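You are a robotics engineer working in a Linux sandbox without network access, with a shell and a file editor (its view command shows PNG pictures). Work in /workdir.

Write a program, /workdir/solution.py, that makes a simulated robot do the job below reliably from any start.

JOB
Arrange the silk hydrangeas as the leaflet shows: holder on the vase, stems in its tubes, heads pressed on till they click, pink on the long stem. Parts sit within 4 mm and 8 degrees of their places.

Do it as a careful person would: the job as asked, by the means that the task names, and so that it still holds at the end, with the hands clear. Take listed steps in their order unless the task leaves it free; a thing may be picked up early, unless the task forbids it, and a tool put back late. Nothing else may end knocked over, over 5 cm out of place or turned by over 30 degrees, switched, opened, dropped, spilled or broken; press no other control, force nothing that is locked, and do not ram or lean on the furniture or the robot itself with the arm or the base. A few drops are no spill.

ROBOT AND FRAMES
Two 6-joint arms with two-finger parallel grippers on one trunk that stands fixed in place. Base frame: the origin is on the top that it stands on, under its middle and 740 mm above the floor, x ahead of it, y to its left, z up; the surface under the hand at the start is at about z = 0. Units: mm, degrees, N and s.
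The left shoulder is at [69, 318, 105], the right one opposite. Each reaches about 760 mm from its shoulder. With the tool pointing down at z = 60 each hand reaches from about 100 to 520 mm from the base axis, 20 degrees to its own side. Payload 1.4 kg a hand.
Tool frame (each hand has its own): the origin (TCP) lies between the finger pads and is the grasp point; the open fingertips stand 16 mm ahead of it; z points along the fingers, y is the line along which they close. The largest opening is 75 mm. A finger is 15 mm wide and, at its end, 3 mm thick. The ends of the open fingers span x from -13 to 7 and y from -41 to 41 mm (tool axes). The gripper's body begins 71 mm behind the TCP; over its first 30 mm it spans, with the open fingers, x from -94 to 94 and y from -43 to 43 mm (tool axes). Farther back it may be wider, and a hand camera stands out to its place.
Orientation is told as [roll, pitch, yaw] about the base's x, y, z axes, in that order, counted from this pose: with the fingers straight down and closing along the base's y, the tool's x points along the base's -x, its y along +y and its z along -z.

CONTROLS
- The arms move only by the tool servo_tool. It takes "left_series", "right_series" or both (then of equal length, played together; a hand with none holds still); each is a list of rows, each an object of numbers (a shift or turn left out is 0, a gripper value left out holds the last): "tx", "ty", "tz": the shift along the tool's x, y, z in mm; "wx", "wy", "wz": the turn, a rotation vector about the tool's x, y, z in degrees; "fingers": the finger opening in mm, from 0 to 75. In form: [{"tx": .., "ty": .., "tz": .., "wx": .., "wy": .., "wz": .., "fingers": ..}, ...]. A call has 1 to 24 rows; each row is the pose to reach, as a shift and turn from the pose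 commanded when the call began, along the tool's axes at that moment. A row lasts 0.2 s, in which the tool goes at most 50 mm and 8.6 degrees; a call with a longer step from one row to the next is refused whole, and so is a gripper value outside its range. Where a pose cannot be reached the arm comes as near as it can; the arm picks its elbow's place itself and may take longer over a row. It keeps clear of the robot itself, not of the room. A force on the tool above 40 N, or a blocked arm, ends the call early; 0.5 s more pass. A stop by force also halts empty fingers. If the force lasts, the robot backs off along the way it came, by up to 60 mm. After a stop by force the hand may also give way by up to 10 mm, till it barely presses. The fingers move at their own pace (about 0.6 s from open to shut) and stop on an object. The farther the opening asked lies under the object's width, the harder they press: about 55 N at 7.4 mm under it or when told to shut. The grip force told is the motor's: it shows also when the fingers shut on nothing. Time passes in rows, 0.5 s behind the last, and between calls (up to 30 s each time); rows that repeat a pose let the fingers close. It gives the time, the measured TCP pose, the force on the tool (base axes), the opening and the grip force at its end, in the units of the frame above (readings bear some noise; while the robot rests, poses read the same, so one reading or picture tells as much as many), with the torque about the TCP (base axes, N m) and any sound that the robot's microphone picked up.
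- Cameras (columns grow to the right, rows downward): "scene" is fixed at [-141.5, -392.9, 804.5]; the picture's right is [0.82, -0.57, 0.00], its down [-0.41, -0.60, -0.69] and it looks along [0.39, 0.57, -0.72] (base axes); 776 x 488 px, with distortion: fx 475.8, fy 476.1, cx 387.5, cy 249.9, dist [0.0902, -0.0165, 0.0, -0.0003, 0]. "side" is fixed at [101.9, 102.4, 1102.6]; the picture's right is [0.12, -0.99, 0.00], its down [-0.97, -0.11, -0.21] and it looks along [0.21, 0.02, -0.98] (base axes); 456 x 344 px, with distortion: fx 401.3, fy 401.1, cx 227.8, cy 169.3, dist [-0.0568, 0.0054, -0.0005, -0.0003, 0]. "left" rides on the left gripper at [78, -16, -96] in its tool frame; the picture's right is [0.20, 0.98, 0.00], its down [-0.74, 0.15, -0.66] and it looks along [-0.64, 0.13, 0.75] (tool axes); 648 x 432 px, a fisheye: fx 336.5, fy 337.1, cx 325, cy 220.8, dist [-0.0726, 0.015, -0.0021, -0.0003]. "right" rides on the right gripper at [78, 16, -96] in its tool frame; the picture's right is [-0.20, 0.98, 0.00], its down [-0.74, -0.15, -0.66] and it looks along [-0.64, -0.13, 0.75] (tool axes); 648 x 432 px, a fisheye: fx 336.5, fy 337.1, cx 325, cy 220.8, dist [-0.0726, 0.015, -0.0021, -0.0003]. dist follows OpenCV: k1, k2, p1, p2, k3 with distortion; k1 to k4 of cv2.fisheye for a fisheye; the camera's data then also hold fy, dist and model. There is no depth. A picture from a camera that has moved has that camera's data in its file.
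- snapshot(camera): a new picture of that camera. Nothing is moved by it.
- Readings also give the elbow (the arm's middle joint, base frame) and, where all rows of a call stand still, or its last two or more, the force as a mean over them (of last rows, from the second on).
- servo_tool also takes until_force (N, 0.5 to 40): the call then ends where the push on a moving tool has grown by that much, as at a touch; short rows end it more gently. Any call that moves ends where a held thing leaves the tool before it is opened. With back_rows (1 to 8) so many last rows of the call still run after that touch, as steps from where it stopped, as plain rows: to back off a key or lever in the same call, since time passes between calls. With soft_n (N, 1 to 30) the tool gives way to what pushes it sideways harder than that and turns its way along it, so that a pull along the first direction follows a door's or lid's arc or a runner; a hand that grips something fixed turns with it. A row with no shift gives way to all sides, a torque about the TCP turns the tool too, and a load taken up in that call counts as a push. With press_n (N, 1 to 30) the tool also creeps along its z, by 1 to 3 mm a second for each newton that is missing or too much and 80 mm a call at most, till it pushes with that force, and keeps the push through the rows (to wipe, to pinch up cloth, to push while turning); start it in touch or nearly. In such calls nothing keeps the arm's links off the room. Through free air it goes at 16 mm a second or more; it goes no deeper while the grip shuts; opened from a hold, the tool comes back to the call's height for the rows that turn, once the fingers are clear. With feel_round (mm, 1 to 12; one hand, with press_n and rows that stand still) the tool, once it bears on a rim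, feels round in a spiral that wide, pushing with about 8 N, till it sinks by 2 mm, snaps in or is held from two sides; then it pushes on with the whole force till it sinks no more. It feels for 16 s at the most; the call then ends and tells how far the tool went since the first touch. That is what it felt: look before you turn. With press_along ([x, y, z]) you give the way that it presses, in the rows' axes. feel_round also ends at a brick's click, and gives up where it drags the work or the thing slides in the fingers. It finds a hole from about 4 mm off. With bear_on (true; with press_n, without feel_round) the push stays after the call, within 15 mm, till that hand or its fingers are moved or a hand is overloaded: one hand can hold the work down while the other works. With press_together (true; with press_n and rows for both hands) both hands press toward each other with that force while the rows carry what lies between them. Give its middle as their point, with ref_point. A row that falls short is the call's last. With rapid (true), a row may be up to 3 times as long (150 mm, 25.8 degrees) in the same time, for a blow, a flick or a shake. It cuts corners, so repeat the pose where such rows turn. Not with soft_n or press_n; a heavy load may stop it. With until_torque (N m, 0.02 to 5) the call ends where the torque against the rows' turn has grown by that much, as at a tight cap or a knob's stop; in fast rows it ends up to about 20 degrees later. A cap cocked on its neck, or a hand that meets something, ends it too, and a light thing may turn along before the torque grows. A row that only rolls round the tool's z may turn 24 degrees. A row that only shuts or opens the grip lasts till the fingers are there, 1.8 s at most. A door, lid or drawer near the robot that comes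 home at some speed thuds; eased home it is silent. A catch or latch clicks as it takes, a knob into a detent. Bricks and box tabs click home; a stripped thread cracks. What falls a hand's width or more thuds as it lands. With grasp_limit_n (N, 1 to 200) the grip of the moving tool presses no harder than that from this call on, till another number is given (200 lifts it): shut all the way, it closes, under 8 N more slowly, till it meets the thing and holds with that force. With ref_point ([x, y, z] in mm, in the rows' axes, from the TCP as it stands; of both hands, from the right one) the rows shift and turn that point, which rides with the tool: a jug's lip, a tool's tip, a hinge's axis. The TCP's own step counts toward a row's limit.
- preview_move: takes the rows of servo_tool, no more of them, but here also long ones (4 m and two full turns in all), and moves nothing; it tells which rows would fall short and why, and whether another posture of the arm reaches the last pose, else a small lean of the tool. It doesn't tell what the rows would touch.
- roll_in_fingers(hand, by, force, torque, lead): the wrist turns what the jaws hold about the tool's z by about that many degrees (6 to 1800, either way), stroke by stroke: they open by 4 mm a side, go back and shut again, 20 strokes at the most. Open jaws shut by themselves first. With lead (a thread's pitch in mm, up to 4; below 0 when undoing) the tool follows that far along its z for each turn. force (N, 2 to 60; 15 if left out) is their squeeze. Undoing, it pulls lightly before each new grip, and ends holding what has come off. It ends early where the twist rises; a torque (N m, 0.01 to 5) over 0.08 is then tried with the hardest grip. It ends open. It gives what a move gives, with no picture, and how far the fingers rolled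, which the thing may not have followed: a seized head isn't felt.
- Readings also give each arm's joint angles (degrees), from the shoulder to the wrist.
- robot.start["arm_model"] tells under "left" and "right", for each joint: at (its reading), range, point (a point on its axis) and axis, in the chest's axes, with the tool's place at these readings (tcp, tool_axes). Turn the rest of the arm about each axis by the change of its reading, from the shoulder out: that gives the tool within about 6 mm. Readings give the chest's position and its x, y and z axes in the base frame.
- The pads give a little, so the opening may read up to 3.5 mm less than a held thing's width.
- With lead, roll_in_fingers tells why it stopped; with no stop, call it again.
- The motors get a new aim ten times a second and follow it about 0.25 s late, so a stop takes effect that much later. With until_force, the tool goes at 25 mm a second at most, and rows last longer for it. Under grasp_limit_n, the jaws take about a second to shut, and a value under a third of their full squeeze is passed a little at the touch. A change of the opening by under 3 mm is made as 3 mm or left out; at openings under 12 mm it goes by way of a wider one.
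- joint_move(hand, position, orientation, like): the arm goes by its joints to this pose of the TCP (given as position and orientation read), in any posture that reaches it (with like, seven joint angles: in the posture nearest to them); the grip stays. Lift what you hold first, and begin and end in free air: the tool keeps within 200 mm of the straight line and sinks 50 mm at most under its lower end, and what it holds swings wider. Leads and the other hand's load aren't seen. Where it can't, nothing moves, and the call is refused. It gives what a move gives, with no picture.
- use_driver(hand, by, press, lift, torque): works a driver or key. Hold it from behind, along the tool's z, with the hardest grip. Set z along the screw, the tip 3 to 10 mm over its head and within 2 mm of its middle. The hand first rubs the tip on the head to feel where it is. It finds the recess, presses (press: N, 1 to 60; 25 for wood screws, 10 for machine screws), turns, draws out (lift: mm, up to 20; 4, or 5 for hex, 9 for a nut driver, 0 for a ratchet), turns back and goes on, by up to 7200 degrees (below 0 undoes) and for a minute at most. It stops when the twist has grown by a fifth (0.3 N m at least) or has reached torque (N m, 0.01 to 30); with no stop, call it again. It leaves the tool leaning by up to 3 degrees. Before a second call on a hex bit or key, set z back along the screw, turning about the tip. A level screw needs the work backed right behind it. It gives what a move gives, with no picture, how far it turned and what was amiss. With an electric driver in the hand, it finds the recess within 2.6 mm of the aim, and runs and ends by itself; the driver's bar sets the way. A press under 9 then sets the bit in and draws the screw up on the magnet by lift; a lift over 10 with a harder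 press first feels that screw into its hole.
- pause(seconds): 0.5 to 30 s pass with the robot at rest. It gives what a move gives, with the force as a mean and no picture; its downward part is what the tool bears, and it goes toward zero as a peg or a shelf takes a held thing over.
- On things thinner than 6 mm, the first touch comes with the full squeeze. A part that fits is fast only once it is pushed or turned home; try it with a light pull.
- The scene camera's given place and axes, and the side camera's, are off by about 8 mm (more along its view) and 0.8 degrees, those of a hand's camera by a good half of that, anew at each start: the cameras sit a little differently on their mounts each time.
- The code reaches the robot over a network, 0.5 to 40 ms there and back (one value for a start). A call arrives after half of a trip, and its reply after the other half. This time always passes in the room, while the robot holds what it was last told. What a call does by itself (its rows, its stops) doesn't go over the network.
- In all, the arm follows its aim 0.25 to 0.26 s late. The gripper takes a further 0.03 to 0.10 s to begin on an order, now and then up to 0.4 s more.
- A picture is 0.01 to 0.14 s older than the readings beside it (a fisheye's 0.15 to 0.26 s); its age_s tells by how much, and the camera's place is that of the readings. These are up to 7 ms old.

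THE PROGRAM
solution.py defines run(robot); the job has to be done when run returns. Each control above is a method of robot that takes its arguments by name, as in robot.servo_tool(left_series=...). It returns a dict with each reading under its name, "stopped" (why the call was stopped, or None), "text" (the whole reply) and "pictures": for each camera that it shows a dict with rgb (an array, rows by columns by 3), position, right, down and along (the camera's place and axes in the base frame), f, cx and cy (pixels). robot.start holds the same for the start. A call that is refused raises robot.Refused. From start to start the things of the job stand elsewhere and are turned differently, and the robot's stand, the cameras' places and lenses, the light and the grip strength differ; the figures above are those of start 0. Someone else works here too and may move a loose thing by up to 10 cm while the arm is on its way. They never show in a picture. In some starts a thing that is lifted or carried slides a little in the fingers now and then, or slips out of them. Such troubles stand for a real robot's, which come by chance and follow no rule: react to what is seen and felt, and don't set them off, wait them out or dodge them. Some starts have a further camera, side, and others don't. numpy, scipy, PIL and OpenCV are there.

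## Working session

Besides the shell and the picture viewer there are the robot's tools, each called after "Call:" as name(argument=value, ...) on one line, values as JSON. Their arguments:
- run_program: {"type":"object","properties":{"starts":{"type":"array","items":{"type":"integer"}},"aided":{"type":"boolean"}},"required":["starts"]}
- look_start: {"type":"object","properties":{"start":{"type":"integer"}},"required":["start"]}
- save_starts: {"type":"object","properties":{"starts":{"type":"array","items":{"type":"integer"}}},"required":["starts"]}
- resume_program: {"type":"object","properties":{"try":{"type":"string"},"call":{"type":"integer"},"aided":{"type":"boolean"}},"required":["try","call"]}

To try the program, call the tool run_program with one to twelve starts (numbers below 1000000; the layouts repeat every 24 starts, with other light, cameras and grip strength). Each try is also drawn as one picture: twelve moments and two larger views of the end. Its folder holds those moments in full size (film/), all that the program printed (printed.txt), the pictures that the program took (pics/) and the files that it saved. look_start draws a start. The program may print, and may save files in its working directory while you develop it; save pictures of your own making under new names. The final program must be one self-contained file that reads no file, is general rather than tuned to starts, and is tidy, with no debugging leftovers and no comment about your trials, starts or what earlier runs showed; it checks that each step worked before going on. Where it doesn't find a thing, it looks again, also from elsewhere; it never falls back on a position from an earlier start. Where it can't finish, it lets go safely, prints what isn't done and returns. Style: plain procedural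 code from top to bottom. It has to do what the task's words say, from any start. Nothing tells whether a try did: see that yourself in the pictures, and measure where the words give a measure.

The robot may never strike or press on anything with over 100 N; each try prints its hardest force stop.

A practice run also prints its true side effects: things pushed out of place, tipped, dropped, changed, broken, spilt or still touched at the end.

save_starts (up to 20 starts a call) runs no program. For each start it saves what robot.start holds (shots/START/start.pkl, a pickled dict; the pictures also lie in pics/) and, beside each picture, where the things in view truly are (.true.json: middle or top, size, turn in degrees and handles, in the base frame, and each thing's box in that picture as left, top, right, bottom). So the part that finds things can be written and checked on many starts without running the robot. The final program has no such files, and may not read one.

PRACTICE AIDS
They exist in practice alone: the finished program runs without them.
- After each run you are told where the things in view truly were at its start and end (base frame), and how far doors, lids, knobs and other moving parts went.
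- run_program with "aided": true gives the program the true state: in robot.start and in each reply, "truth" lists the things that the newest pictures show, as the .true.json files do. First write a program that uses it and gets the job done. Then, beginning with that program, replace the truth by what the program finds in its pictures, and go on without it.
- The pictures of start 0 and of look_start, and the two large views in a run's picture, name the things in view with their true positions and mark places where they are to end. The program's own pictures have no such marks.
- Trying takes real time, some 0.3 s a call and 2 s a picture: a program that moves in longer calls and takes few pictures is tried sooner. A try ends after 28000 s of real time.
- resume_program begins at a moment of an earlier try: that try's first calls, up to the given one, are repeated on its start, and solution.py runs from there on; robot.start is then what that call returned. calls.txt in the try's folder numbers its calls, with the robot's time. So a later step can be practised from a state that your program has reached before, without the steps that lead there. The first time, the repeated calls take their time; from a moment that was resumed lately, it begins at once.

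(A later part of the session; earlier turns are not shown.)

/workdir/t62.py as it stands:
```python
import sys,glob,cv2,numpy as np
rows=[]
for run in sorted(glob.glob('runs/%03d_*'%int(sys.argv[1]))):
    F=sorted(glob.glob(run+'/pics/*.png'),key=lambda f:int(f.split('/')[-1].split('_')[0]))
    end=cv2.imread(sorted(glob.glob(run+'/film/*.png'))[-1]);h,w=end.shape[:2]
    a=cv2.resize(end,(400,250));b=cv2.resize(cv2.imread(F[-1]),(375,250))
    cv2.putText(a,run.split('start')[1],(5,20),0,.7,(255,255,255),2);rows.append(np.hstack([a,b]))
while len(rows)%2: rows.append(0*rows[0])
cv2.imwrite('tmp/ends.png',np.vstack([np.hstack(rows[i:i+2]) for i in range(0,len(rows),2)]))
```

```bash
cd /workdir && cat src/50_path.py src/60_survey.py src/65_look.py
```

```text
# ---------------------------------------------------------------- free ways

FLOOR = 10.0  # just over the boards that the parts come on
REST, PARK = np.array([(0.0, -5, 100, 60, 0, 0), (25, -30, 80, 80, 0, 0)])


def surroundings(arm, skip=(), parked=False):
    """A set of balls for each thing that the arm has to keep off, but for the table and the leaflet.

    The other arm counts where it is and where it is about to go, or else as parked.
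    """
    idle = other(arm)
    partner = arm_balls(idle, mirrored(idle, PARK) if parked else true_joints(idle), idle.width)
    things = [partner + [0, 0, 0, world.gap], idle.claim, MAST_BALLS + [0, 0, 0, 10], world.sockets]
    return things + [balls_of(part) for part in known_parts()
                     if part is not arm.held and not any(part is s for s in skip)]


def floor():
    """The height that the hands keep above; it is greater while a part's place is unknown."""
    return FLOOR if sum(part.pose is not None or part.clicked for part in world.parts) == 8 else 112.0


def leaflet_gaps(balls, solid=True):
    """The leaflet counts as a wedge behind its sloping face, or else as that face alone."""
    across, _, off = np.moveaxis(carry(inv(world.leaflet.pose), balls[..., :3]), -1, 0)
    outside = np.stack([off if solid else abs(off), abs(across) - world.leaflet.half_width,
                        balls[..., 2] - world.leaflet.top], -1)
    return norm(np.maximum(outside, 0), axis=-1) + np.minimum(outside.max(-1), 0) - balls[..., 3]


def behind_leaflet(points, eyes):
    """Whether the leaflet's face stands between points and eyes."""
    across, _, normal, middle = world.leaflet.pose[:3].T
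    near, far = (dot(end - middle, normal)[..., None] for end in (eyes, points))
    cut = eyes + (points - eyes) * near / (near - far + 1e-9)
    within = (abs(dot(cut - middle, across)) < world.leaflet.half_width) & (cut[..., 2] < world.leaflet.top)
    return within & (near * far < 0)[..., 0]


def clearances(arm, q, width, around, lowest, load=None):
    """At each posture, the free distances from the floor, the leaflet and the arm's own trunk, and from each thing
    around for the trunk, the rest of the arm and the load. Fingertips may come 10 mm nearer to the floor."""
    balls = arm_balls(arm, q, width)
    limbs, trunk = balls[..., :-TRUNK_COUNT, :], balls[..., -TRUNK_COUNT:, :]
    held = carry_balls(tool_at(arm, q), np.zeros((0, 4)) if load is None else load)
    moving = np.concatenate([limbs, held], -2)
    hand = np.concatenate([limbs[..., :-len(WRIST_BALLS) - len(FORE_BALLS), :], held], -2)
    height = moving[..., 2] - moving[..., 3] - lowest
    height[..., :10] += 10
    turret = trunk[..., len(UPPER_BALLS):, :]
    free = [height, leaflet_gaps(moving), leaflet_gaps(moving, False), gaps(hand, trunk) - 8, gaps(hand, turret) - 17]
    for thing in around:
        free += [gaps(trunk, thing) + 30, gaps(limbs, thing), gaps(held, thing)]
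    return np.stack([each.min(-1, initial=999) for each in free], -1)


def load_of(arm):
    return None if arm.held is None else carry_balls(arm.held.pose, arm.held.kind.balls)


def find_way(arm, goal, margin=22.0):
    """Corners of a high, free way in joint space.

    Near its ends it may keep as little room as they have, but it gains the first 12 mm as fast as it can.
    """
    start, around, load = true_joints(arm), surroundings(arm), load_of(arm)
    weights, offset = np.array([7, 7, 6, 4, 3.5, 2.5]), arm.calibration[0]
    ends = clearances(arm, np.array([start, goal]), arm.width, around, floor(), load) - 2
    if ends[1].min() < -8:
        return None
    heights, best, found = tool_at(arm, np.array([start, goal]))[:, 2, 3] - 12, None, 0
    for attempt in range(900):
        shares = np.sort(dice.uniform(0, 1, min(attempt, 1 + attempt % 2)))[:, None]
        reach = min(0.15 + attempt / 150, 1) * np.array([20, 25, 25, 35, 25, 30])
        vias = start + shares * (goal - start) + reach * (dice.normal(size=(len(shares), 6)) - [0, .6, 0, .3, 0, 0])
        corners = np.vstack([start, np.clip(vias, LOWEST + 4 + offset, HIGHEST - 4 + offset), goal])
        along = np.r_[0, np.cumsum(norm(np.diff(corners, axis=0) * weights, axis=1) + 1e-6)]
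        if best is not None and along[-1] > best[0]:
            found += 0.1
        else:
            for spacing in (90, 12):
                marks = np.linspace(0, along[-1], int(along[-1] / spacing) + 3)
                way = np.stack([np.interp(marks, along, column) for column in corners.T], 1)
                gone = np.c_[marks, along[-1] - marks]
                needed = np.maximum(*((ends + rate * gone[..., None]).min(1).clip(None, most)
                                      for rate, most in ((0.08, margin), (0.5 - attempt / 1500, 12))))
                if (leeway(arm, way).min() < min(leeway(arm, way[[0, -1]]).min(), 3) - 1
                        or np.any(tool_at(arm, way)[:, 2, 3] < (heights + 0.25 * gone).min(1).clip(0, 140))
                        or np.any(clearances(arm, way, arm.width, around, floor(), load) < needed)):
                    break
            else:
                best, found = (along[-1], corners[1:]), found + (1 if attempt else 9)
        if found >= 3:
            break


def go(arm, goal, settle=4):
    """Moves to true joint angles if there is a way. Returns whether there was."""
    for _ in range(3):
        way = None if np.isnan(goal).any() else find_way(arm, goal)
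        if way is None:
            break
        if sweep(arm, way, 32.0 if arm.held is None else 24.0, settle):
            return True
        keep_apart()
    return False


def travel(arm, goal, settle=4):
    if not go(arm, goal, settle):
        raise Setback(f"the {arm.name} arm has no free way")


def mirrored(arm, q):
    return q * [arm.side, 1, 1, 1, arm.side, arm.side]


def park(arm):
    if abs(true_joints(arm) - mirrored(arm, PARK)).max() > 4:
        travel(arm, mirrored(arm, PARK), settle=0)
    if arm.adrift:
        reset_command(arm)


def make_room(arm, postures):
    """Keeps the other arm off some postures of this one. Returns whether it could stay where it is."""
    idle, claim = other(arm), arm_balls(arm, postures, arm.width + 20).reshape(-1, 4)
    stays = gaps(arm_balls(idle, true_joints(idle), idle.width), claim).min() > 10 + world.gap
    if not stays:
        park(idle)
    arm.claim = claim
    return stays


# ---------------------------------------------------------------- fine moves

JOINT_SETS = np.arange(1, 64)[:, None] >> np.arange(6) & 1
FIRMEST = 27  # newtons


def errors_and_slopes(arm, grip, goal):
    """How far a frame that rides with the tool is off its goal, and how each joint changes that."""
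    errors = to_step(inv(goal) @ tool_at(arm, true_joints(arm) + 0.01 * np.eye(7, 6, -1)) @ grip)
    return errors[0], (errors[1:] - errors[0]) / 0.01


def nudge(arm, grip, goal, weights):
    """One step against friction. As each joint lands a little off, only those that are worth it move."""
    errors, slopes = (weights * x for x in errors_and_slopes(arm, grip, goal))
    options = JOINT_SETS[:, :, None] * slopes
    moves = -np.linalg.solve(options @ options.swapaxes(1, 2) + 0.08 * np.eye(6), options @ errors[:, None])[..., 0]
    left = errors + moves @ slopes
    move = moves[np.argmin(dot(left, left) + JOINT_SETS @ (0.12 ** 2 * dot(slopes, slopes)))]
    way, start, q = np.sign(move), arm.q, true_joints(arm) + move
    slot = (way > 0).astype(int), np.arange(6)
    lag = arm.droop + np.where(way == 0, 0.7 * (arm.sent - start - arm.droop), arm.lag[slot])
    motors = np.where(way == 0, start, q - misreading(arm.calibration, q, way))
    shares = np.linspace(0, 1, 2 + int(abs(move).max()))[:, None]
    send(arm, np.clip(np.vstack([start + shares * (motors - start), motors]) + lag, LOWEST, HIGHEST))
    short = abs(way) * (motors - arm.q)
    arm.lag[slot] = np.clip(arm.lag[slot] + 0.2 * short.clip(-0.3, 0.3), LAG[slot] - 0.4, LAG[slot] + 0.4)
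    arm.droop = np.clip(arm.droop + 0.7 * (short - short.clip(-0.25, 0.25)), -1.5, 1.5)


def creep(arm, grip, goal, pace=10.0, within=1.2):
    """Brings a frame that rides with the tool straight to its goal, minding the way across its z the most.

    Returns how far it has stayed off.
    """
    start = tool_of(arm) @ grip
    whole, weights = to_step(inv(start) @ goal), np.array([1, 1, 0.45, 0.5, 0.5, 0.35])
    count = int(max(norm(whole[:3]), 2 * norm(whole[3:])) / pace) + 1
    for k in range(1, count + 1):
        stage = start @ from_step(whole * k / count)
        for _ in range(5):
            nudge(arm, grip, stage, weights)
            off = to_step(inv(stage) @ tool_of(arm) @ grip)
            if norm(off * weights) < (within if k == count else within + 0.2 * pace):
                break
        else:
            if norm(off[:3]) > 3:
                break
    return to_step(inv(goal) @ tool_of(arm) @ grip)


def press(arm, point, direction):
    """Gives ever firmer pushes at a point of the tool, until one is heard to click.

    The joints give unequally, so each is led by its share of the load, and what strays aside is taken back.
    """
    line = frame(carry(tool_of(arm), point[None])[0], direction, heading(0))
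    grip, base, lead = inv(tool_of(arm)) @ line, arm.q, lead_for(arm.q, point, direction)
    slopes, resting = errors_and_slopes(arm, grip, line)[1], 0
    make_room(arm, true_joints(arm) + np.outer([0, 0.5, 1], FIRMEST * lead))
    for force in range(3, FIRMEST + 1, 3):
        before, resting = resting, min(force, 9)
        loads = np.r_[before:force:1.5, force, force, force:resting:-3, resting]
        send(arm, np.clip(base + loads[:, None] * lead, LOWEST, HIGHEST))
        off = to_step(inv(line) @ tool_of(arm) @ grip)
        if arm.held.clicked or norm(off[:2]) > 8 or off[2] > 9 + 0.5 * force:
            break
        base = base - np.linalg.solve(slopes.T, off * [0.5, 0.5, 0, 0.3, 0.3, 0.3])
    send(arm, np.linspace(arm.sent, arm.q, 6)[1:])


# ---------------------------------------------------------------- the first look round

ROUND = np.array([  # postures of the left arm that cover its side of the table and work every joint
    (30, 25, 65, 65, -25, -100), (65, 0, 110, 65, 45, -105), (45, -30, 115, 80, 10, 35), (70, -5, 90, 80, 0, 80),
    (55, 20, 65, 80, 5, 85), (35, 30, 55, 50, 15, 70), (50, -5, 120, 15, 35, 85), (-20, -5, 120, 20, 40, 100),
    (-35, -30, 95, 80, 5, 70), (-60, -20, 125, 75, -40, 75), (-60, -15, 135, 0, -30, 55), (-40, 25, 55, 80, 5, -50),
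    (-20, 15, 55, 80, -20, -30), (-45, 0, 115, 20, -45, -85), (-60, -25, 100, 70, -10, -85),
    (-50, -20, 130, 30, 20, -95), REST])


def set_up(robot):
    """Until the table has been seen, the hands stay high and well short of where a leaflet may stand."""
    world.robot, world.arms = robot, [new_arm("left"), new_arm("right")]
    world.parts, world.sockets, world.gap = [], np.zeros((0, 4)), GAP
    world.leaflet = Record(pose=frame([435, 0, 0], heading(180, 34), [0, -1, 0]), half_width=999, top=300)
    take_readings(robot.start)


def look_round():
    for arm in world.arms:
        sweep(arm, [np.r_[arm.q[0], REST[1:]]])
        hold(arm, 1, fingers=0)
        travel(arm, REST)
        reset_command(arm)
    views = []
    for arm in world.arms:
        views += [snapshot(arm) for posture in ROUND if go(arm, mirrored(arm, posture))]
        arm.sample = views[-1]
    return views


# ---------------------------------------------------------------- taking a closer look

def viewpoints(arm, points, axes, eyes, nearest):
    """Postures and their costs, best first, from which a hand with shut fingers sees the points well:
    from near, across the axes (columns), and from another side than the given eyes do."""
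    count, middle = 3000, points.mean(0)
    ways = heading(dice.uniform(0, 360, count), dice.uniform(0, 75, count))
    ranges = nearest * dice.uniform(1, 1.7, count) ** 2
    cameras = (frame(middle + ways * ranges[:, None], -ways, dice.normal(size=(count, 3)))
               @ spin("x", dice.uniform(-22, 0, count)) @ spin("y", dice.uniform(-25, 25, count)))
    q = joints_for(arm, cameras @ inv(arm.mount @ from_step(arm.calibration[3])))
    pixels = project(arm.sample, carry(arm.sample.camera @ inv(cameras), points))
    good = (leeway(arm, q) > 5) & pick(cv2.erode(np.uint8(arm.sample.clear), np.ones((41, 41))), pixels).all(1)
    q, ways, ranges, cameras = q[good], ways[good], ranges[good], cameras[good]
    known = 0.1 * np.eye(3) + sum((np.eye(3) - np.outer(unit(eye - middle), unit(eye - middle)))
                                  * (200 / norm(eye - middle)) ** 2 for eye in eyes)
    blur = inv(known + (np.eye(3) - ways[:, :, None] * ways[:, None]) * (200 / ranges[:, None, None]) ** 2)
    costs = np.sqrt(np.trace(blur, axis1=1, axis2=2)) + ranges / 200 + 2 * ((ways @ axes.reshape(3, -1)) ** 4).sum(1)
    costs += abs(q - true_joints(arm)).max(1) / 250
    around = surroundings(arm)
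    best = np.argsort(costs)[:300]
    eyes, screens = cameras[best, :3, 3], broadened(np.vstack(around)) * [1, 1, 1, 1.15]
    costs[best] += 3 * np.mean([hidden(eyes, point, [], screens) | behind_leaflet(point, eyes) for point in points], 0)
    best = best[clearances(arm, q[best], 0, around, floor()).min(1) > 24]
    return sorted(((costs[k], arm, q[k]) for k in best), key=lambda option: option[0])


def shut_fingers(arm):
    """Shuts an empty hand, but not while a part may lie between its fingers."""
    if arm.width > 2:
        if gaps(arm_balls(arm, true_joints(arm), 0), np.vstack(surroundings(arm)[3:])).min() < 2:
            park(arm)
        hold(arm, 1, fingers=0)


def look(arms, points, axes=np.zeros(3), views=(), nearest=140):
    """Takes a picture of the points that adds the most to the given ones, with one of the arms."""
    eyes = [view.camera[:3, 3] for view in views]
    for farther in (1, 1.2, 1.4):
        options = [option for arm in arms for option in viewpoints(arm, points, axes, eyes, nearest * farther)[:3]]
        for _, arm, q in sorted(options, key=lambda option: option[0]):
            shut_fingers(arm)
            if go(arm, q):
                return snapshot(arm)
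        for arm in arms:
            park(arm)
    raise Setback("no hand gets a clear view")


def free_arms():
    return [arm for arm in world.arms if arm.held is None]


def look_at(part):
    """New pictures of a part from two sides, across its axis; from three of a head that may be turned any way."""
    kind, pose, views = part.kind, pose_of(part), []
    points, tumbled = carry(pose, kind.sights), is_head(kind) and not upright(part)
    for _ in range(2 + tumbled):
        views.append(look(free_arms(), points, pose[:3, 2] * (0.3 if kind is VASE or tumbled else 1), views, 160))
    return views


def lose(part):
    """Notes that a part is no longer where it was thought to be."""
    part.place = core_of(part)
    if part.arm is not None:
        part.arm.held = None
    part.pose = part.arm = None


def locate(part):
    """Looks at a loose part. If it is not where it was, looks round there, and then all over the table."""
    views = [] if part.pose is None else look_at(part)
    if views and confirm(part, views):
        return
    if views:
        lose(part)
    cells = MAP[::10, ::10].reshape(-1, 3)
    cells = dice.permutation(cells[on_table(cells, 60) & (cells[:, 0] < 560)])
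    distances, seen = 0 if part.place is None else norm(cells - part.place * [1, 1, 0], axis=1), np.zeros(len(cells))
    for attempt in range(10):
        spot = cells[np.argmin(seen + distances / 250)]
        seen += norm(cells - spot, axis=1) < 140
        try:
            for _ in range(2):
                views.append(look(free_arms(), spot + ring(6, 80, 20, 0)[:, :3], views=views[-1:], nearest=250))
            if search(part, views[-8:], part.place if attempt < 3 else None) > 0.25 and confirm(part, look_at(part)):
                return
        except Setback as setback:
            print(f"Looking elsewhere: {setback}.")
        part.pose, views = None, views[-8:]
    raise Setback(f"the {part.kind.name} is not to be seen")


def locate_vase():
    """Once the holder is on the vase, the two and all that is in them can only have been moved as one."""
    vase, holder = world.parts[:2]
    if not holder.done:
        return locate(vase)
    if confirm(holder, look_at(holder), 8):
        return
    posy = [(part, inv(vase.pose) @ part.pose) for part in known_parts() if part.done or part is vase]
    whole = Record(balls=np.vstack([carry_balls(pose, part.kind.balls) for part, pose in posy]), core=VASE.core,
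                   colours=np.concatenate([part.kind.colours for part, _ in posy]), colour=PURPLE, bulk=VASE.bulk,
                   freedom=(1, 1, 0, 0, 0, 1))
    views, place = [], vase.pose
    for arm in world.arms:
        park(arm)
    for _ in range(3):
        views.append(look(free_arms(), carry(place, ring(6, 60, 0, 0)[:, :3]), views=views, nearest=230))
    for part, _ in posy:
        part.pose = None
    guesses = place @ from_step(dice.uniform(-1, 1, (600, 6)) * [110, 110, 0, 0, 0, 40])
    found, score = best_pose(whole, guesses, evidence(vase, views), 12)
    for part, pose in posy:
        part.pose = (found if score > 0.2 else place) @ pose


def find_parts():
    """Looks round, calibrates the arms, and finds the leaflet, the table and what the pictures show of the parts."""
    survey = look_round()
    find_leaflet(calibrate(survey), survey)
    map_table(survey)
    find_sockets(survey)
    for kind in (VASE, HOLDER, PINK_HEAD, WHITE_HEAD, WHITE_HEAD, SHORT_STEM, SHORT_STEM, SHORT_STEM):
        part = Record(kind=kind, pose=None, place=None, arm=None, support=None, tried=[], offers=0,
                      clicked=False, done=False)
        world.parts.append(part)
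        if search(part, survey) < 0.28:
            part.pose = None
        elif kind is VASE:
            measure([part], showing(part.pose[:3, 3], survey), 3)
            level(part, survey)


def identify(stem):
    """Tells whether a stem is long or short, with a further picture that shows well beyond both its ends."""
    locate(stem)
    pose, readings = stem.pose, []
    views = stem.views + [look(free_arms(), carry(pose, np.outer([-35, 47, 130], UP)), pose[:3, 2], stem.views)]
    for kind in (LONG_STEM, SHORT_STEM):
        stem.kind, stem.pose = kind, pose
        if confirm(stem, views):
            readings.append((stem.merit, kind, stem.pose))
    if not readings:
        raise Setback("a stem has moved")
    _, stem.kind, stem.pose = max(readings, key=lambda reading: reading[0])
```

Call:
run_program(starts=[840,841,842,844,846,847,848,850], aided=false)

```text
start 840: the program ran to its end; ended at 1886 s after 1235 calls; force stops 0; side effects: none; picture: runs/035_start840/film.png
truly, at the start (base frame, mm): posy vase middle [410.0, 173.0, 40.0], turned -176.0 degrees; stem holder middle [199.0, -215.0, 31.0], turned -128.0 degrees; long flower stem middle [356.0, 425.0, 38.0], turned -86.0 degrees; short flower stem middle [238.0, 459.0, 25.0], turned -97.0 degrees; short flower stem middle [234.0, 376.0, 20.0], turned -145.0 degrees; hydrangea head middle [281.0, -180.0, 56.0], turned -74.0 degrees; hydrangea head middle [361.0, -27.0, 56.0], turned -74.0 degrees; hydrangea head middle [396.0, -147.0, 56.0], turned -74.0 degrees; parts board middle [335.0, 507.0, 17.0], turned -74.0 degrees; parts board middle [320.0, -101.0, 15.0], turned -74.0 degrees
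truly, at the end (base frame, mm): posy vase middle [410.0, 173.0, 40.0], turned -176.0 degrees; stem holder middle [410.0, 173.0, 97.0], turned -90.0 degrees; long flower stem middle [465.0, 174.0, 151.0], turned 5.0 degrees; short flower stem middle [387.0, 131.0, 133.0], turned -115.0 degrees; short flower stem middle [388.0, 216.0, 133.0], turned 116.0 degrees; hydrangea head middle [478.0, 175.0, 244.0], turned -88.0 degrees; hydrangea head middle [383.0, 222.0, 210.0], turned -43.0 degrees; hydrangea head middle [383.0, 125.0, 210.0], turned -53.0 degrees; parts board middle [335.0, 507.0, 17.0], turned -74.0 degrees; parts board middle [320.0, -101.0, 15.0], turned -74.0 degrees
truly, parts that move: hall door lever turns from 0 (shut) to 40 (open) degrees: -0 at the start, -0 to -0 on the way, -0 at the end
The posy is finished.

start 841: the program ran to its end; ended at 2439 s after 1514 calls; force stops 0; side effects: none; picture: runs/035_start841/film.png
truly, at the start (base frame, mm): posy vase middle [403.0, -61.0, 40.0], turned 131.0 degrees; stem holder middle [253.0, -298.0, 35.0], turned -168.0 degrees; long flower stem middle [552.0, 337.0, 31.0], turned 45.0 degrees; short flower stem middle [280.0, 257.0, 27.0], turned -171.0 degrees; short flower stem middle [169.0, 211.0, 19.0], turned 110.0 degrees; hydrangea head middle [282.0, -396.0, 56.0], turned -100.0 degrees; hydrangea head middle [423.0, -294.0, 56.0], turned -100.0 degrees; hydrangea head middle [401.0, -417.0, 56.0], turned -100.0 degrees; parts board middle [345.0, 265.0, 17.0], turned -90.0 degrees; parts board middle [353.0, -343.0, 15.0], turned -100.0 degrees; leaflet middle [626.0, -28.0, 133.0], turned -92.0 degrees
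truly, at the end (base frame, mm): posy vase middle [403.0, -61.0, 40.0], turned 131.0 degrees; stem holder middle [403.0, -62.0, 97.0], turned -96.0 degrees; long flower stem middle [457.0, -67.0, 151.0], turned -3.0 degrees; short flower stem middle [375.0, -101.0, 133.0], turned -122.0 degrees; short flower stem middle [385.0, -17.0, 133.0], turned 113.0 degrees; hydrangea head middle [471.0, -68.0, 244.0], turned -70.0 degrees; hydrangea head middle [371.0, -107.0, 210.0], turned -52.0 degrees; hydrangea head middle [381.0, -11.0, 210.0], turned -112.0 degrees; parts board middle [353.0, -343.0, 15.0], turned -100.0 degrees; parts board middle [345.0, 265.0, 17.0], turned -90.0 degrees
The posy is finished.

start 842: the program ran to its end; ended at 1697 s after 1119 calls; force stops 0; side effects: none; picture: runs/035_start842/film.png
truly, at the start (base frame, mm): posy vase middle [331.0, 190.0, 40.0], turned -24.0 degrees; stem holder middle [254.0, -95.0, 35.0], turned -123.0 degrees; long flower stem middle [404.0, 512.0, 38.0], turned 132.0 degrees; short flower stem middle [272.0, 557.0, 21.0], turned -97.0 degrees; short flower stem middle [205.0, 359.0, 20.0], turned 151.0 degrees; hydrangea head middle [304.0, -191.0, 56.0], turned -83.0 degrees; hydrangea head middle [407.0, -52.0, 56.0], turned -83.0 degrees; hydrangea head middle [423.0, -176.0, 56.0], turned -83.0 degrees; parts board middle [354.0, 416.0, 17.0], turned -89.0 degrees; parts board middle [355.0, -119.0, 15.0], turned -83.0 degrees; leaflet middle [623.0, 199.0, 133.0], turned -88.0 degrees
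truly, at the end (base frame, mm): posy vase middle [331.0, 190.0, 40.0], turned -24.0 degrees; stem holder middle [332.0, 189.0, 97.0], turned -91.0 degrees; long flower stem middle [386.0, 186.0, 151.0], turned -4.0 degrees; short flower stem middle [305.0, 150.0, 134.0], turned -125.0 degrees; short flower stem middle [312.0, 233.0, 133.0], turned 114.0 degrees; hydrangea head middle [400.0, 187.0, 244.0], turned -87.0 degrees; hydrangea head middle [306.0, 239.0, 210.0], turned -27.0 degrees; hydrangea head middle [304.0, 142.0, 210.0], turned -32.0 degrees; parts board middle [354.0, 416.0, 17.0], turned -89.0 degrees
truly, parts that move: hall door lever turns from 0 (shut) to 40 (open) degrees: -0 at the start, -0 to -0 on the way, -0 at the end
Trying again: the holder is not where it should be.
Trying again: the short stem does not go in.
The posy is finished.

start 844: the program ran to its end; ended at 1760 s after 1112 calls; force stops 0; side effects: none; picture: runs/035_start844/film.png
truly, at the start (base frame, mm): posy vase middle [346.0, -70.0, 40.0], turned 59.0 degrees; stem holder middle [197.0, -418.0, 31.0], turned -152.0 degrees; long flower stem middle [405.0, 257.0, 38.0], turned -104.0 degrees; short flower stem middle [158.0, 343.0, 19.0], turned -141.0 degrees; short flower stem middle [272.0, 172.0, 27.0], turned 131.0 degrees; hydrangea head middle [283.0, -378.0, 56.0], turned -87.0 degrees; hydrangea head middle [396.0, -247.0, 56.0], turned -87.0 degrees; hydrangea head middle [403.0, -372.0, 56.0], turned -87.0 degrees; parts board middle [339.0, -310.0, 15.0], turned -87.0 degrees; parts board middle [326.0, 234.0, 17.0], turned -62.0 degrees; leaflet middle [623.0, -37.0, 133.0], turned -92.0 degrees
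truly, at the end (base frame, mm): posy vase middle [346.0, -70.0, 40.0], turned 59.0 degrees; stem holder middle [347.0, -70.0, 97.0], turned -91.0 degrees; long flower stem middle [401.0, -72.0, 151.0], turned -3.0 degrees; short flower stem middle [326.0, -26.0, 133.0], turned 115.0 degrees; short flower stem middle [322.0, -111.0, 133.0], turned -119.0 degrees; hydrangea head middle [415.0, -71.0, 244.0], turned 2.0 degrees; hydrangea head middle [318.0, -117.0, 210.0], turned -89.0 degrees; hydrangea head middle [321.0, -21.0, 210.0], turned 8.0 degrees; parts board middle [339.0, -310.0, 15.0], turned -87.0 degrees; parts board middle [326.0, 234.0, 17.0], turned -62.0 degrees
The posy is finished.

start 846: the program ran to its end; ended at 1748 s after 1159 calls; force stops 0; side effects: none; picture: runs/035_start846/film.png
truly, at the start (base frame, mm): posy vase middle [313.0, 177.0, 40.0], turned 149.0 degrees; stem holder middle [179.0, -148.0, 35.0], turned -171.0 degrees; long flower stem middle [429.0, 259.0, 31.0], turned -78.0 degrees; short flower stem middle [239.0, 403.0, 27.0], turned -99.0 degrees; short flower stem middle [287.0, 325.0, 27.0], turned 17.0 degrees; hydrangea head middle [229.0, -280.0, 56.0], turned -93.0 degrees; hydrangea head middle [355.0, -162.0, 56.0], turned -93.0 degrees; hydrangea head middle [349.0, -286.0, 56.0], turned -93.0 degrees; parts board middle [292.0, -218.0, 15.0], turned -93.0 degrees; parts board middle [306.0, 420.0, 17.0], turned -89.0 degrees; leaflet middle [575.0, 131.0, 133.0], turned -88.0 degrees
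truly, at the end (base frame, mm): posy vase middle [313.0, 177.0, 40.0], turned 149.0 degrees; stem holder middle [312.0, 177.0, 97.0], turned -87.0 degrees; long flower stem middle [367.0, 181.0, 151.0], turned 7.0 degrees; short flower stem middle [287.0, 218.0, 133.0], turned 123.0 degrees; short flower stem middle [288.0, 135.0, 133.0], turned -120.0 degrees; hydrangea head middle [380.0, 182.0, 244.0], turned -66.0 degrees; hydrangea head middle [282.0, 224.0, 210.0], turned -73.0 degrees; hydrangea head middle [286.0, 128.0, 210.0], turned -86.0 degrees; parts board middle [306.0, 420.0, 17.0], turned -89.0 degrees; parts board middle [292.0, -218.0, 15.0], turned -93.0 degrees
truly, parts that move: hall door lever turns from 0 (shut) to 40 (open) degrees: -0 at the start, -0 to -0 on the way, -0 at the end
Trying again: the white head does not go in.
The posy is finished.

start 847: the program ran to its end; ended at 1956 s after 1283 calls; force stops 0; side effects: none; picture: runs/035_start847/film.png
truly, at the start (base frame, mm): posy vase middle [352.0, 211.0, 40.0], turned 88.0 degrees; stem holder middle [301.0, -94.0, 33.0], turned -125.0 degrees; long flower stem middle [241.0, 636.0, 14.0], turned -31.0 degrees; short flower stem middle [217.0, 509.0, 21.0], turned 19.0 degrees; short flower stem middle [286.0, 420.0, 31.0], turned 147.0 degrees; hydrangea head middle [346.0, -261.0, 56.0], turned -101.0 degrees; hydrangea head middle [488.0, -162.0, 56.0], turned -101.0 degrees; hydrangea head middle [463.0, -285.0, 56.0], turned -101.0 degrees; parts board middle [417.0, -209.0, 15.0], turned -101.0 degrees; parts board middle [353.0, 457.0, 17.0], turned -92.0 degrees; leaflet middle [606.0, 194.0, 133.0], turned -92.0 degrees
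truly, at the end (base frame, mm): posy vase middle [352.0, 211.0, 40.0], turned 88.0 degrees; stem holder middle [352.0, 211.0, 97.0], turned -89.0 degrees; long flower stem middle [406.0, 213.0, 151.0], turned 5.0 degrees; short flower stem middle [327.0, 253.0, 133.0], turned 123.0 degrees; short flower stem middle [326.0, 170.0, 133.0], turned -122.0 degrees; hydrangea head middle [420.0, 213.0, 244.0], turned -53.0 degrees; hydrangea head middle [323.0, 259.0, 210.0], turned -86.0 degrees; hydrangea head middle [324.0, 163.0, 210.0], turned 23.0 degrees; parts board middle [353.0, 457.0, 17.0], turned -92.0 degrees; parts board middle [417.0, -209.0, 15.0], turned -101.0 degrees
truly, parts that move: hall door lever turns from 0 (shut) to 40 (open) degrees: -0 at the start, -0 to -0 on the way, -0 at the end
Trying again: the short stem has moved.
Trying again: the white head does not go in.
The posy is finished.

start 848: the program ran to its end; ended at 1849 s after 1216 calls; force stops 0; side effects: none; picture: runs/035_start848/film.png
truly, at the start (base frame, mm): posy vase middle [395.0, 185.0, 40.0], turned -173.0 degrees; stem holder middle [272.0, -217.0, 31.0], turned 117.0 degrees; long flower stem middle [345.0, 302.0, 31.0], turned -58.0 degrees; short flower stem middle [206.0, 621.0, 24.0], turned 174.0 degrees; short flower stem middle [188.0, 517.0, 25.0], turned 173.0 degrees; hydrangea head middle [363.0, -246.0, 56.0], turned -85.0 degrees; hydrangea head middle [472.0, -112.0, 56.0], turned -85.0 degrees; hydrangea head middle [483.0, -237.0, 56.0], turned -85.0 degrees; parts board middle [418.0, -177.0, 15.0], turned -85.0 degrees; leaflet middle [591.0, 190.0, 133.0], turned -87.0 degrees; parts board middle [319.0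, 496.0, 17.0], turned -101.0 degrees
truly, at the end (base frame, mm): posy vase middle [395.0, 185.0, 40.0], turned -173.0 degrees; stem holder middle [395.0, 185.0, 97.0], turned 149.0 degrees; long flower stem middle [449.0, 186.0, 151.0], turned 4.0 degrees; short flower stem middle [369.0, 144.0, 133.0], turned -122.0 degrees; short flower stem middle [371.0, 227.0, 133.0], turned 123.0 degrees; hydrangea head middle [463.0, 186.0, 244.0], turned -31.0 degrees; hydrangea head middle [367.0, 233.0, 210.0], turned -78.0 degrees; hydrangea head middle [367.0, 138.0, 210.0], turned -76.0 degrees; parts board middle [321.0, 495.0, 17.0], turned -101.0 degrees; parts board middle [417.0, -177.0, 15.0], turned -85.0 degrees
truly, parts that move: hall door lever turns from 0 (shut) to 40 (open) degrees: -0 at the start, -0 to -0 on the way, -0 at the end
The posy is finished.

start 850: the program ran to its end; ended at 1833 s after 1214 calls; force stops 0; side effects: none; picture: runs/035_start850/film.png
truly, at the start (base frame, mm): posy vase middle [383.0, 196.0, 40.0], turned -70.0 degrees; stem holder middle [246.0, -65.0, 35.0], turned -45.0 degrees; long flower stem middle [575.0, 481.0, 31.0], turned -40.0 degrees; short flower stem middle [262.0, 475.0, 27.0], turned -67.0 degrees; short flower stem middle [257.0, 318.0, 19.0], turned -5.0 degrees; hydrangea head middle [306.0, -235.0, 56.0], turned -89.0 degrees; hydrangea head middle [423.0, -108.0, 56.0], turned -89.0 degrees; hydrangea head middle [426.0, -233.0, 56.0], turned -89.0 degrees; parts board middle [365.0, -169.0, 15.0], turned -89.0 degrees; parts board middle [319.0, 499.0, 17.0], turned -88.0 degrees; leaflet middle [629.0, 178.0, 133.0], turned -92.0 degrees
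truly, at the end (base frame, mm): posy vase middle [383.0, 196.0, 40.0], turned -70.0 degrees; stem holder middle [383.0, 195.0, 97.0], turned 31.0 degrees; long flower stem middle [438.0, 197.0, 151.0], turned 5.0 degrees; short flower stem middle [357.0, 154.0, 133.0], turned -122.0 degrees; short flower stem middle [360.0, 237.0, 134.0], turned 117.0 degrees; hydrangea head middle [451.0, 197.0, 244.0], turned -79.0 degrees; hydrangea head middle [355.0, 148.0, 210.0], turned -25.0 degrees; hydrangea head middle [354.0, 242.0, 210.0], turned -78.0 degrees; parts board middle [319.0, 499.0, 17.0], turned -88.0 degrees; parts board middle [365.0, -169.0, 15.0], turned -89.0 degrees
truly, parts that move: hall door lever turns from 0 (shut) to 40 (open) degrees: -0 at the start, -0 to -0 on the way, -0 at the end
The posy is finished.
```

```bash
cd /workdir && python t62.py 035 && python t66.py 035 && cat t66.py | head -20
```

```text
"what moved between the first and the last film frame"
import sys,glob,cv2,numpy as np
ims=[]
for n in sys.argv[1:]:
  for run in sorted(glob.glob('runs/%03d_*'%int(n))):
    F=sorted(glob.glob(run+'/film/*.png'));a,b=(cv2.imread(f) for f in (F[0],F[-1]))
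    d=cv2.absdiff(cv2.GaussianBlur(a,(0,0),.8),cv2.GaussianBlur(b,(0,0),.8)).max(2)
    o=b.copy();o[d>18]=(0.4*o[d>18]+0.6*np.array([255,255,0])).astype(np.uint8);o=cv2.resize(o,(400,250),interpolation=cv2.INTER_AREA)
    cv2.putText(o,run.split('start')[1],(5,20),0,.7,(255,255,255),2);ims.append(o)
while len(ims)%4: ims.append(0*ims[0])
cv2.imwrite('tmp/m.png',np.vstack([np.hstack(ims[i:i+4]) for i in range(0,len(ims),4)]))
```

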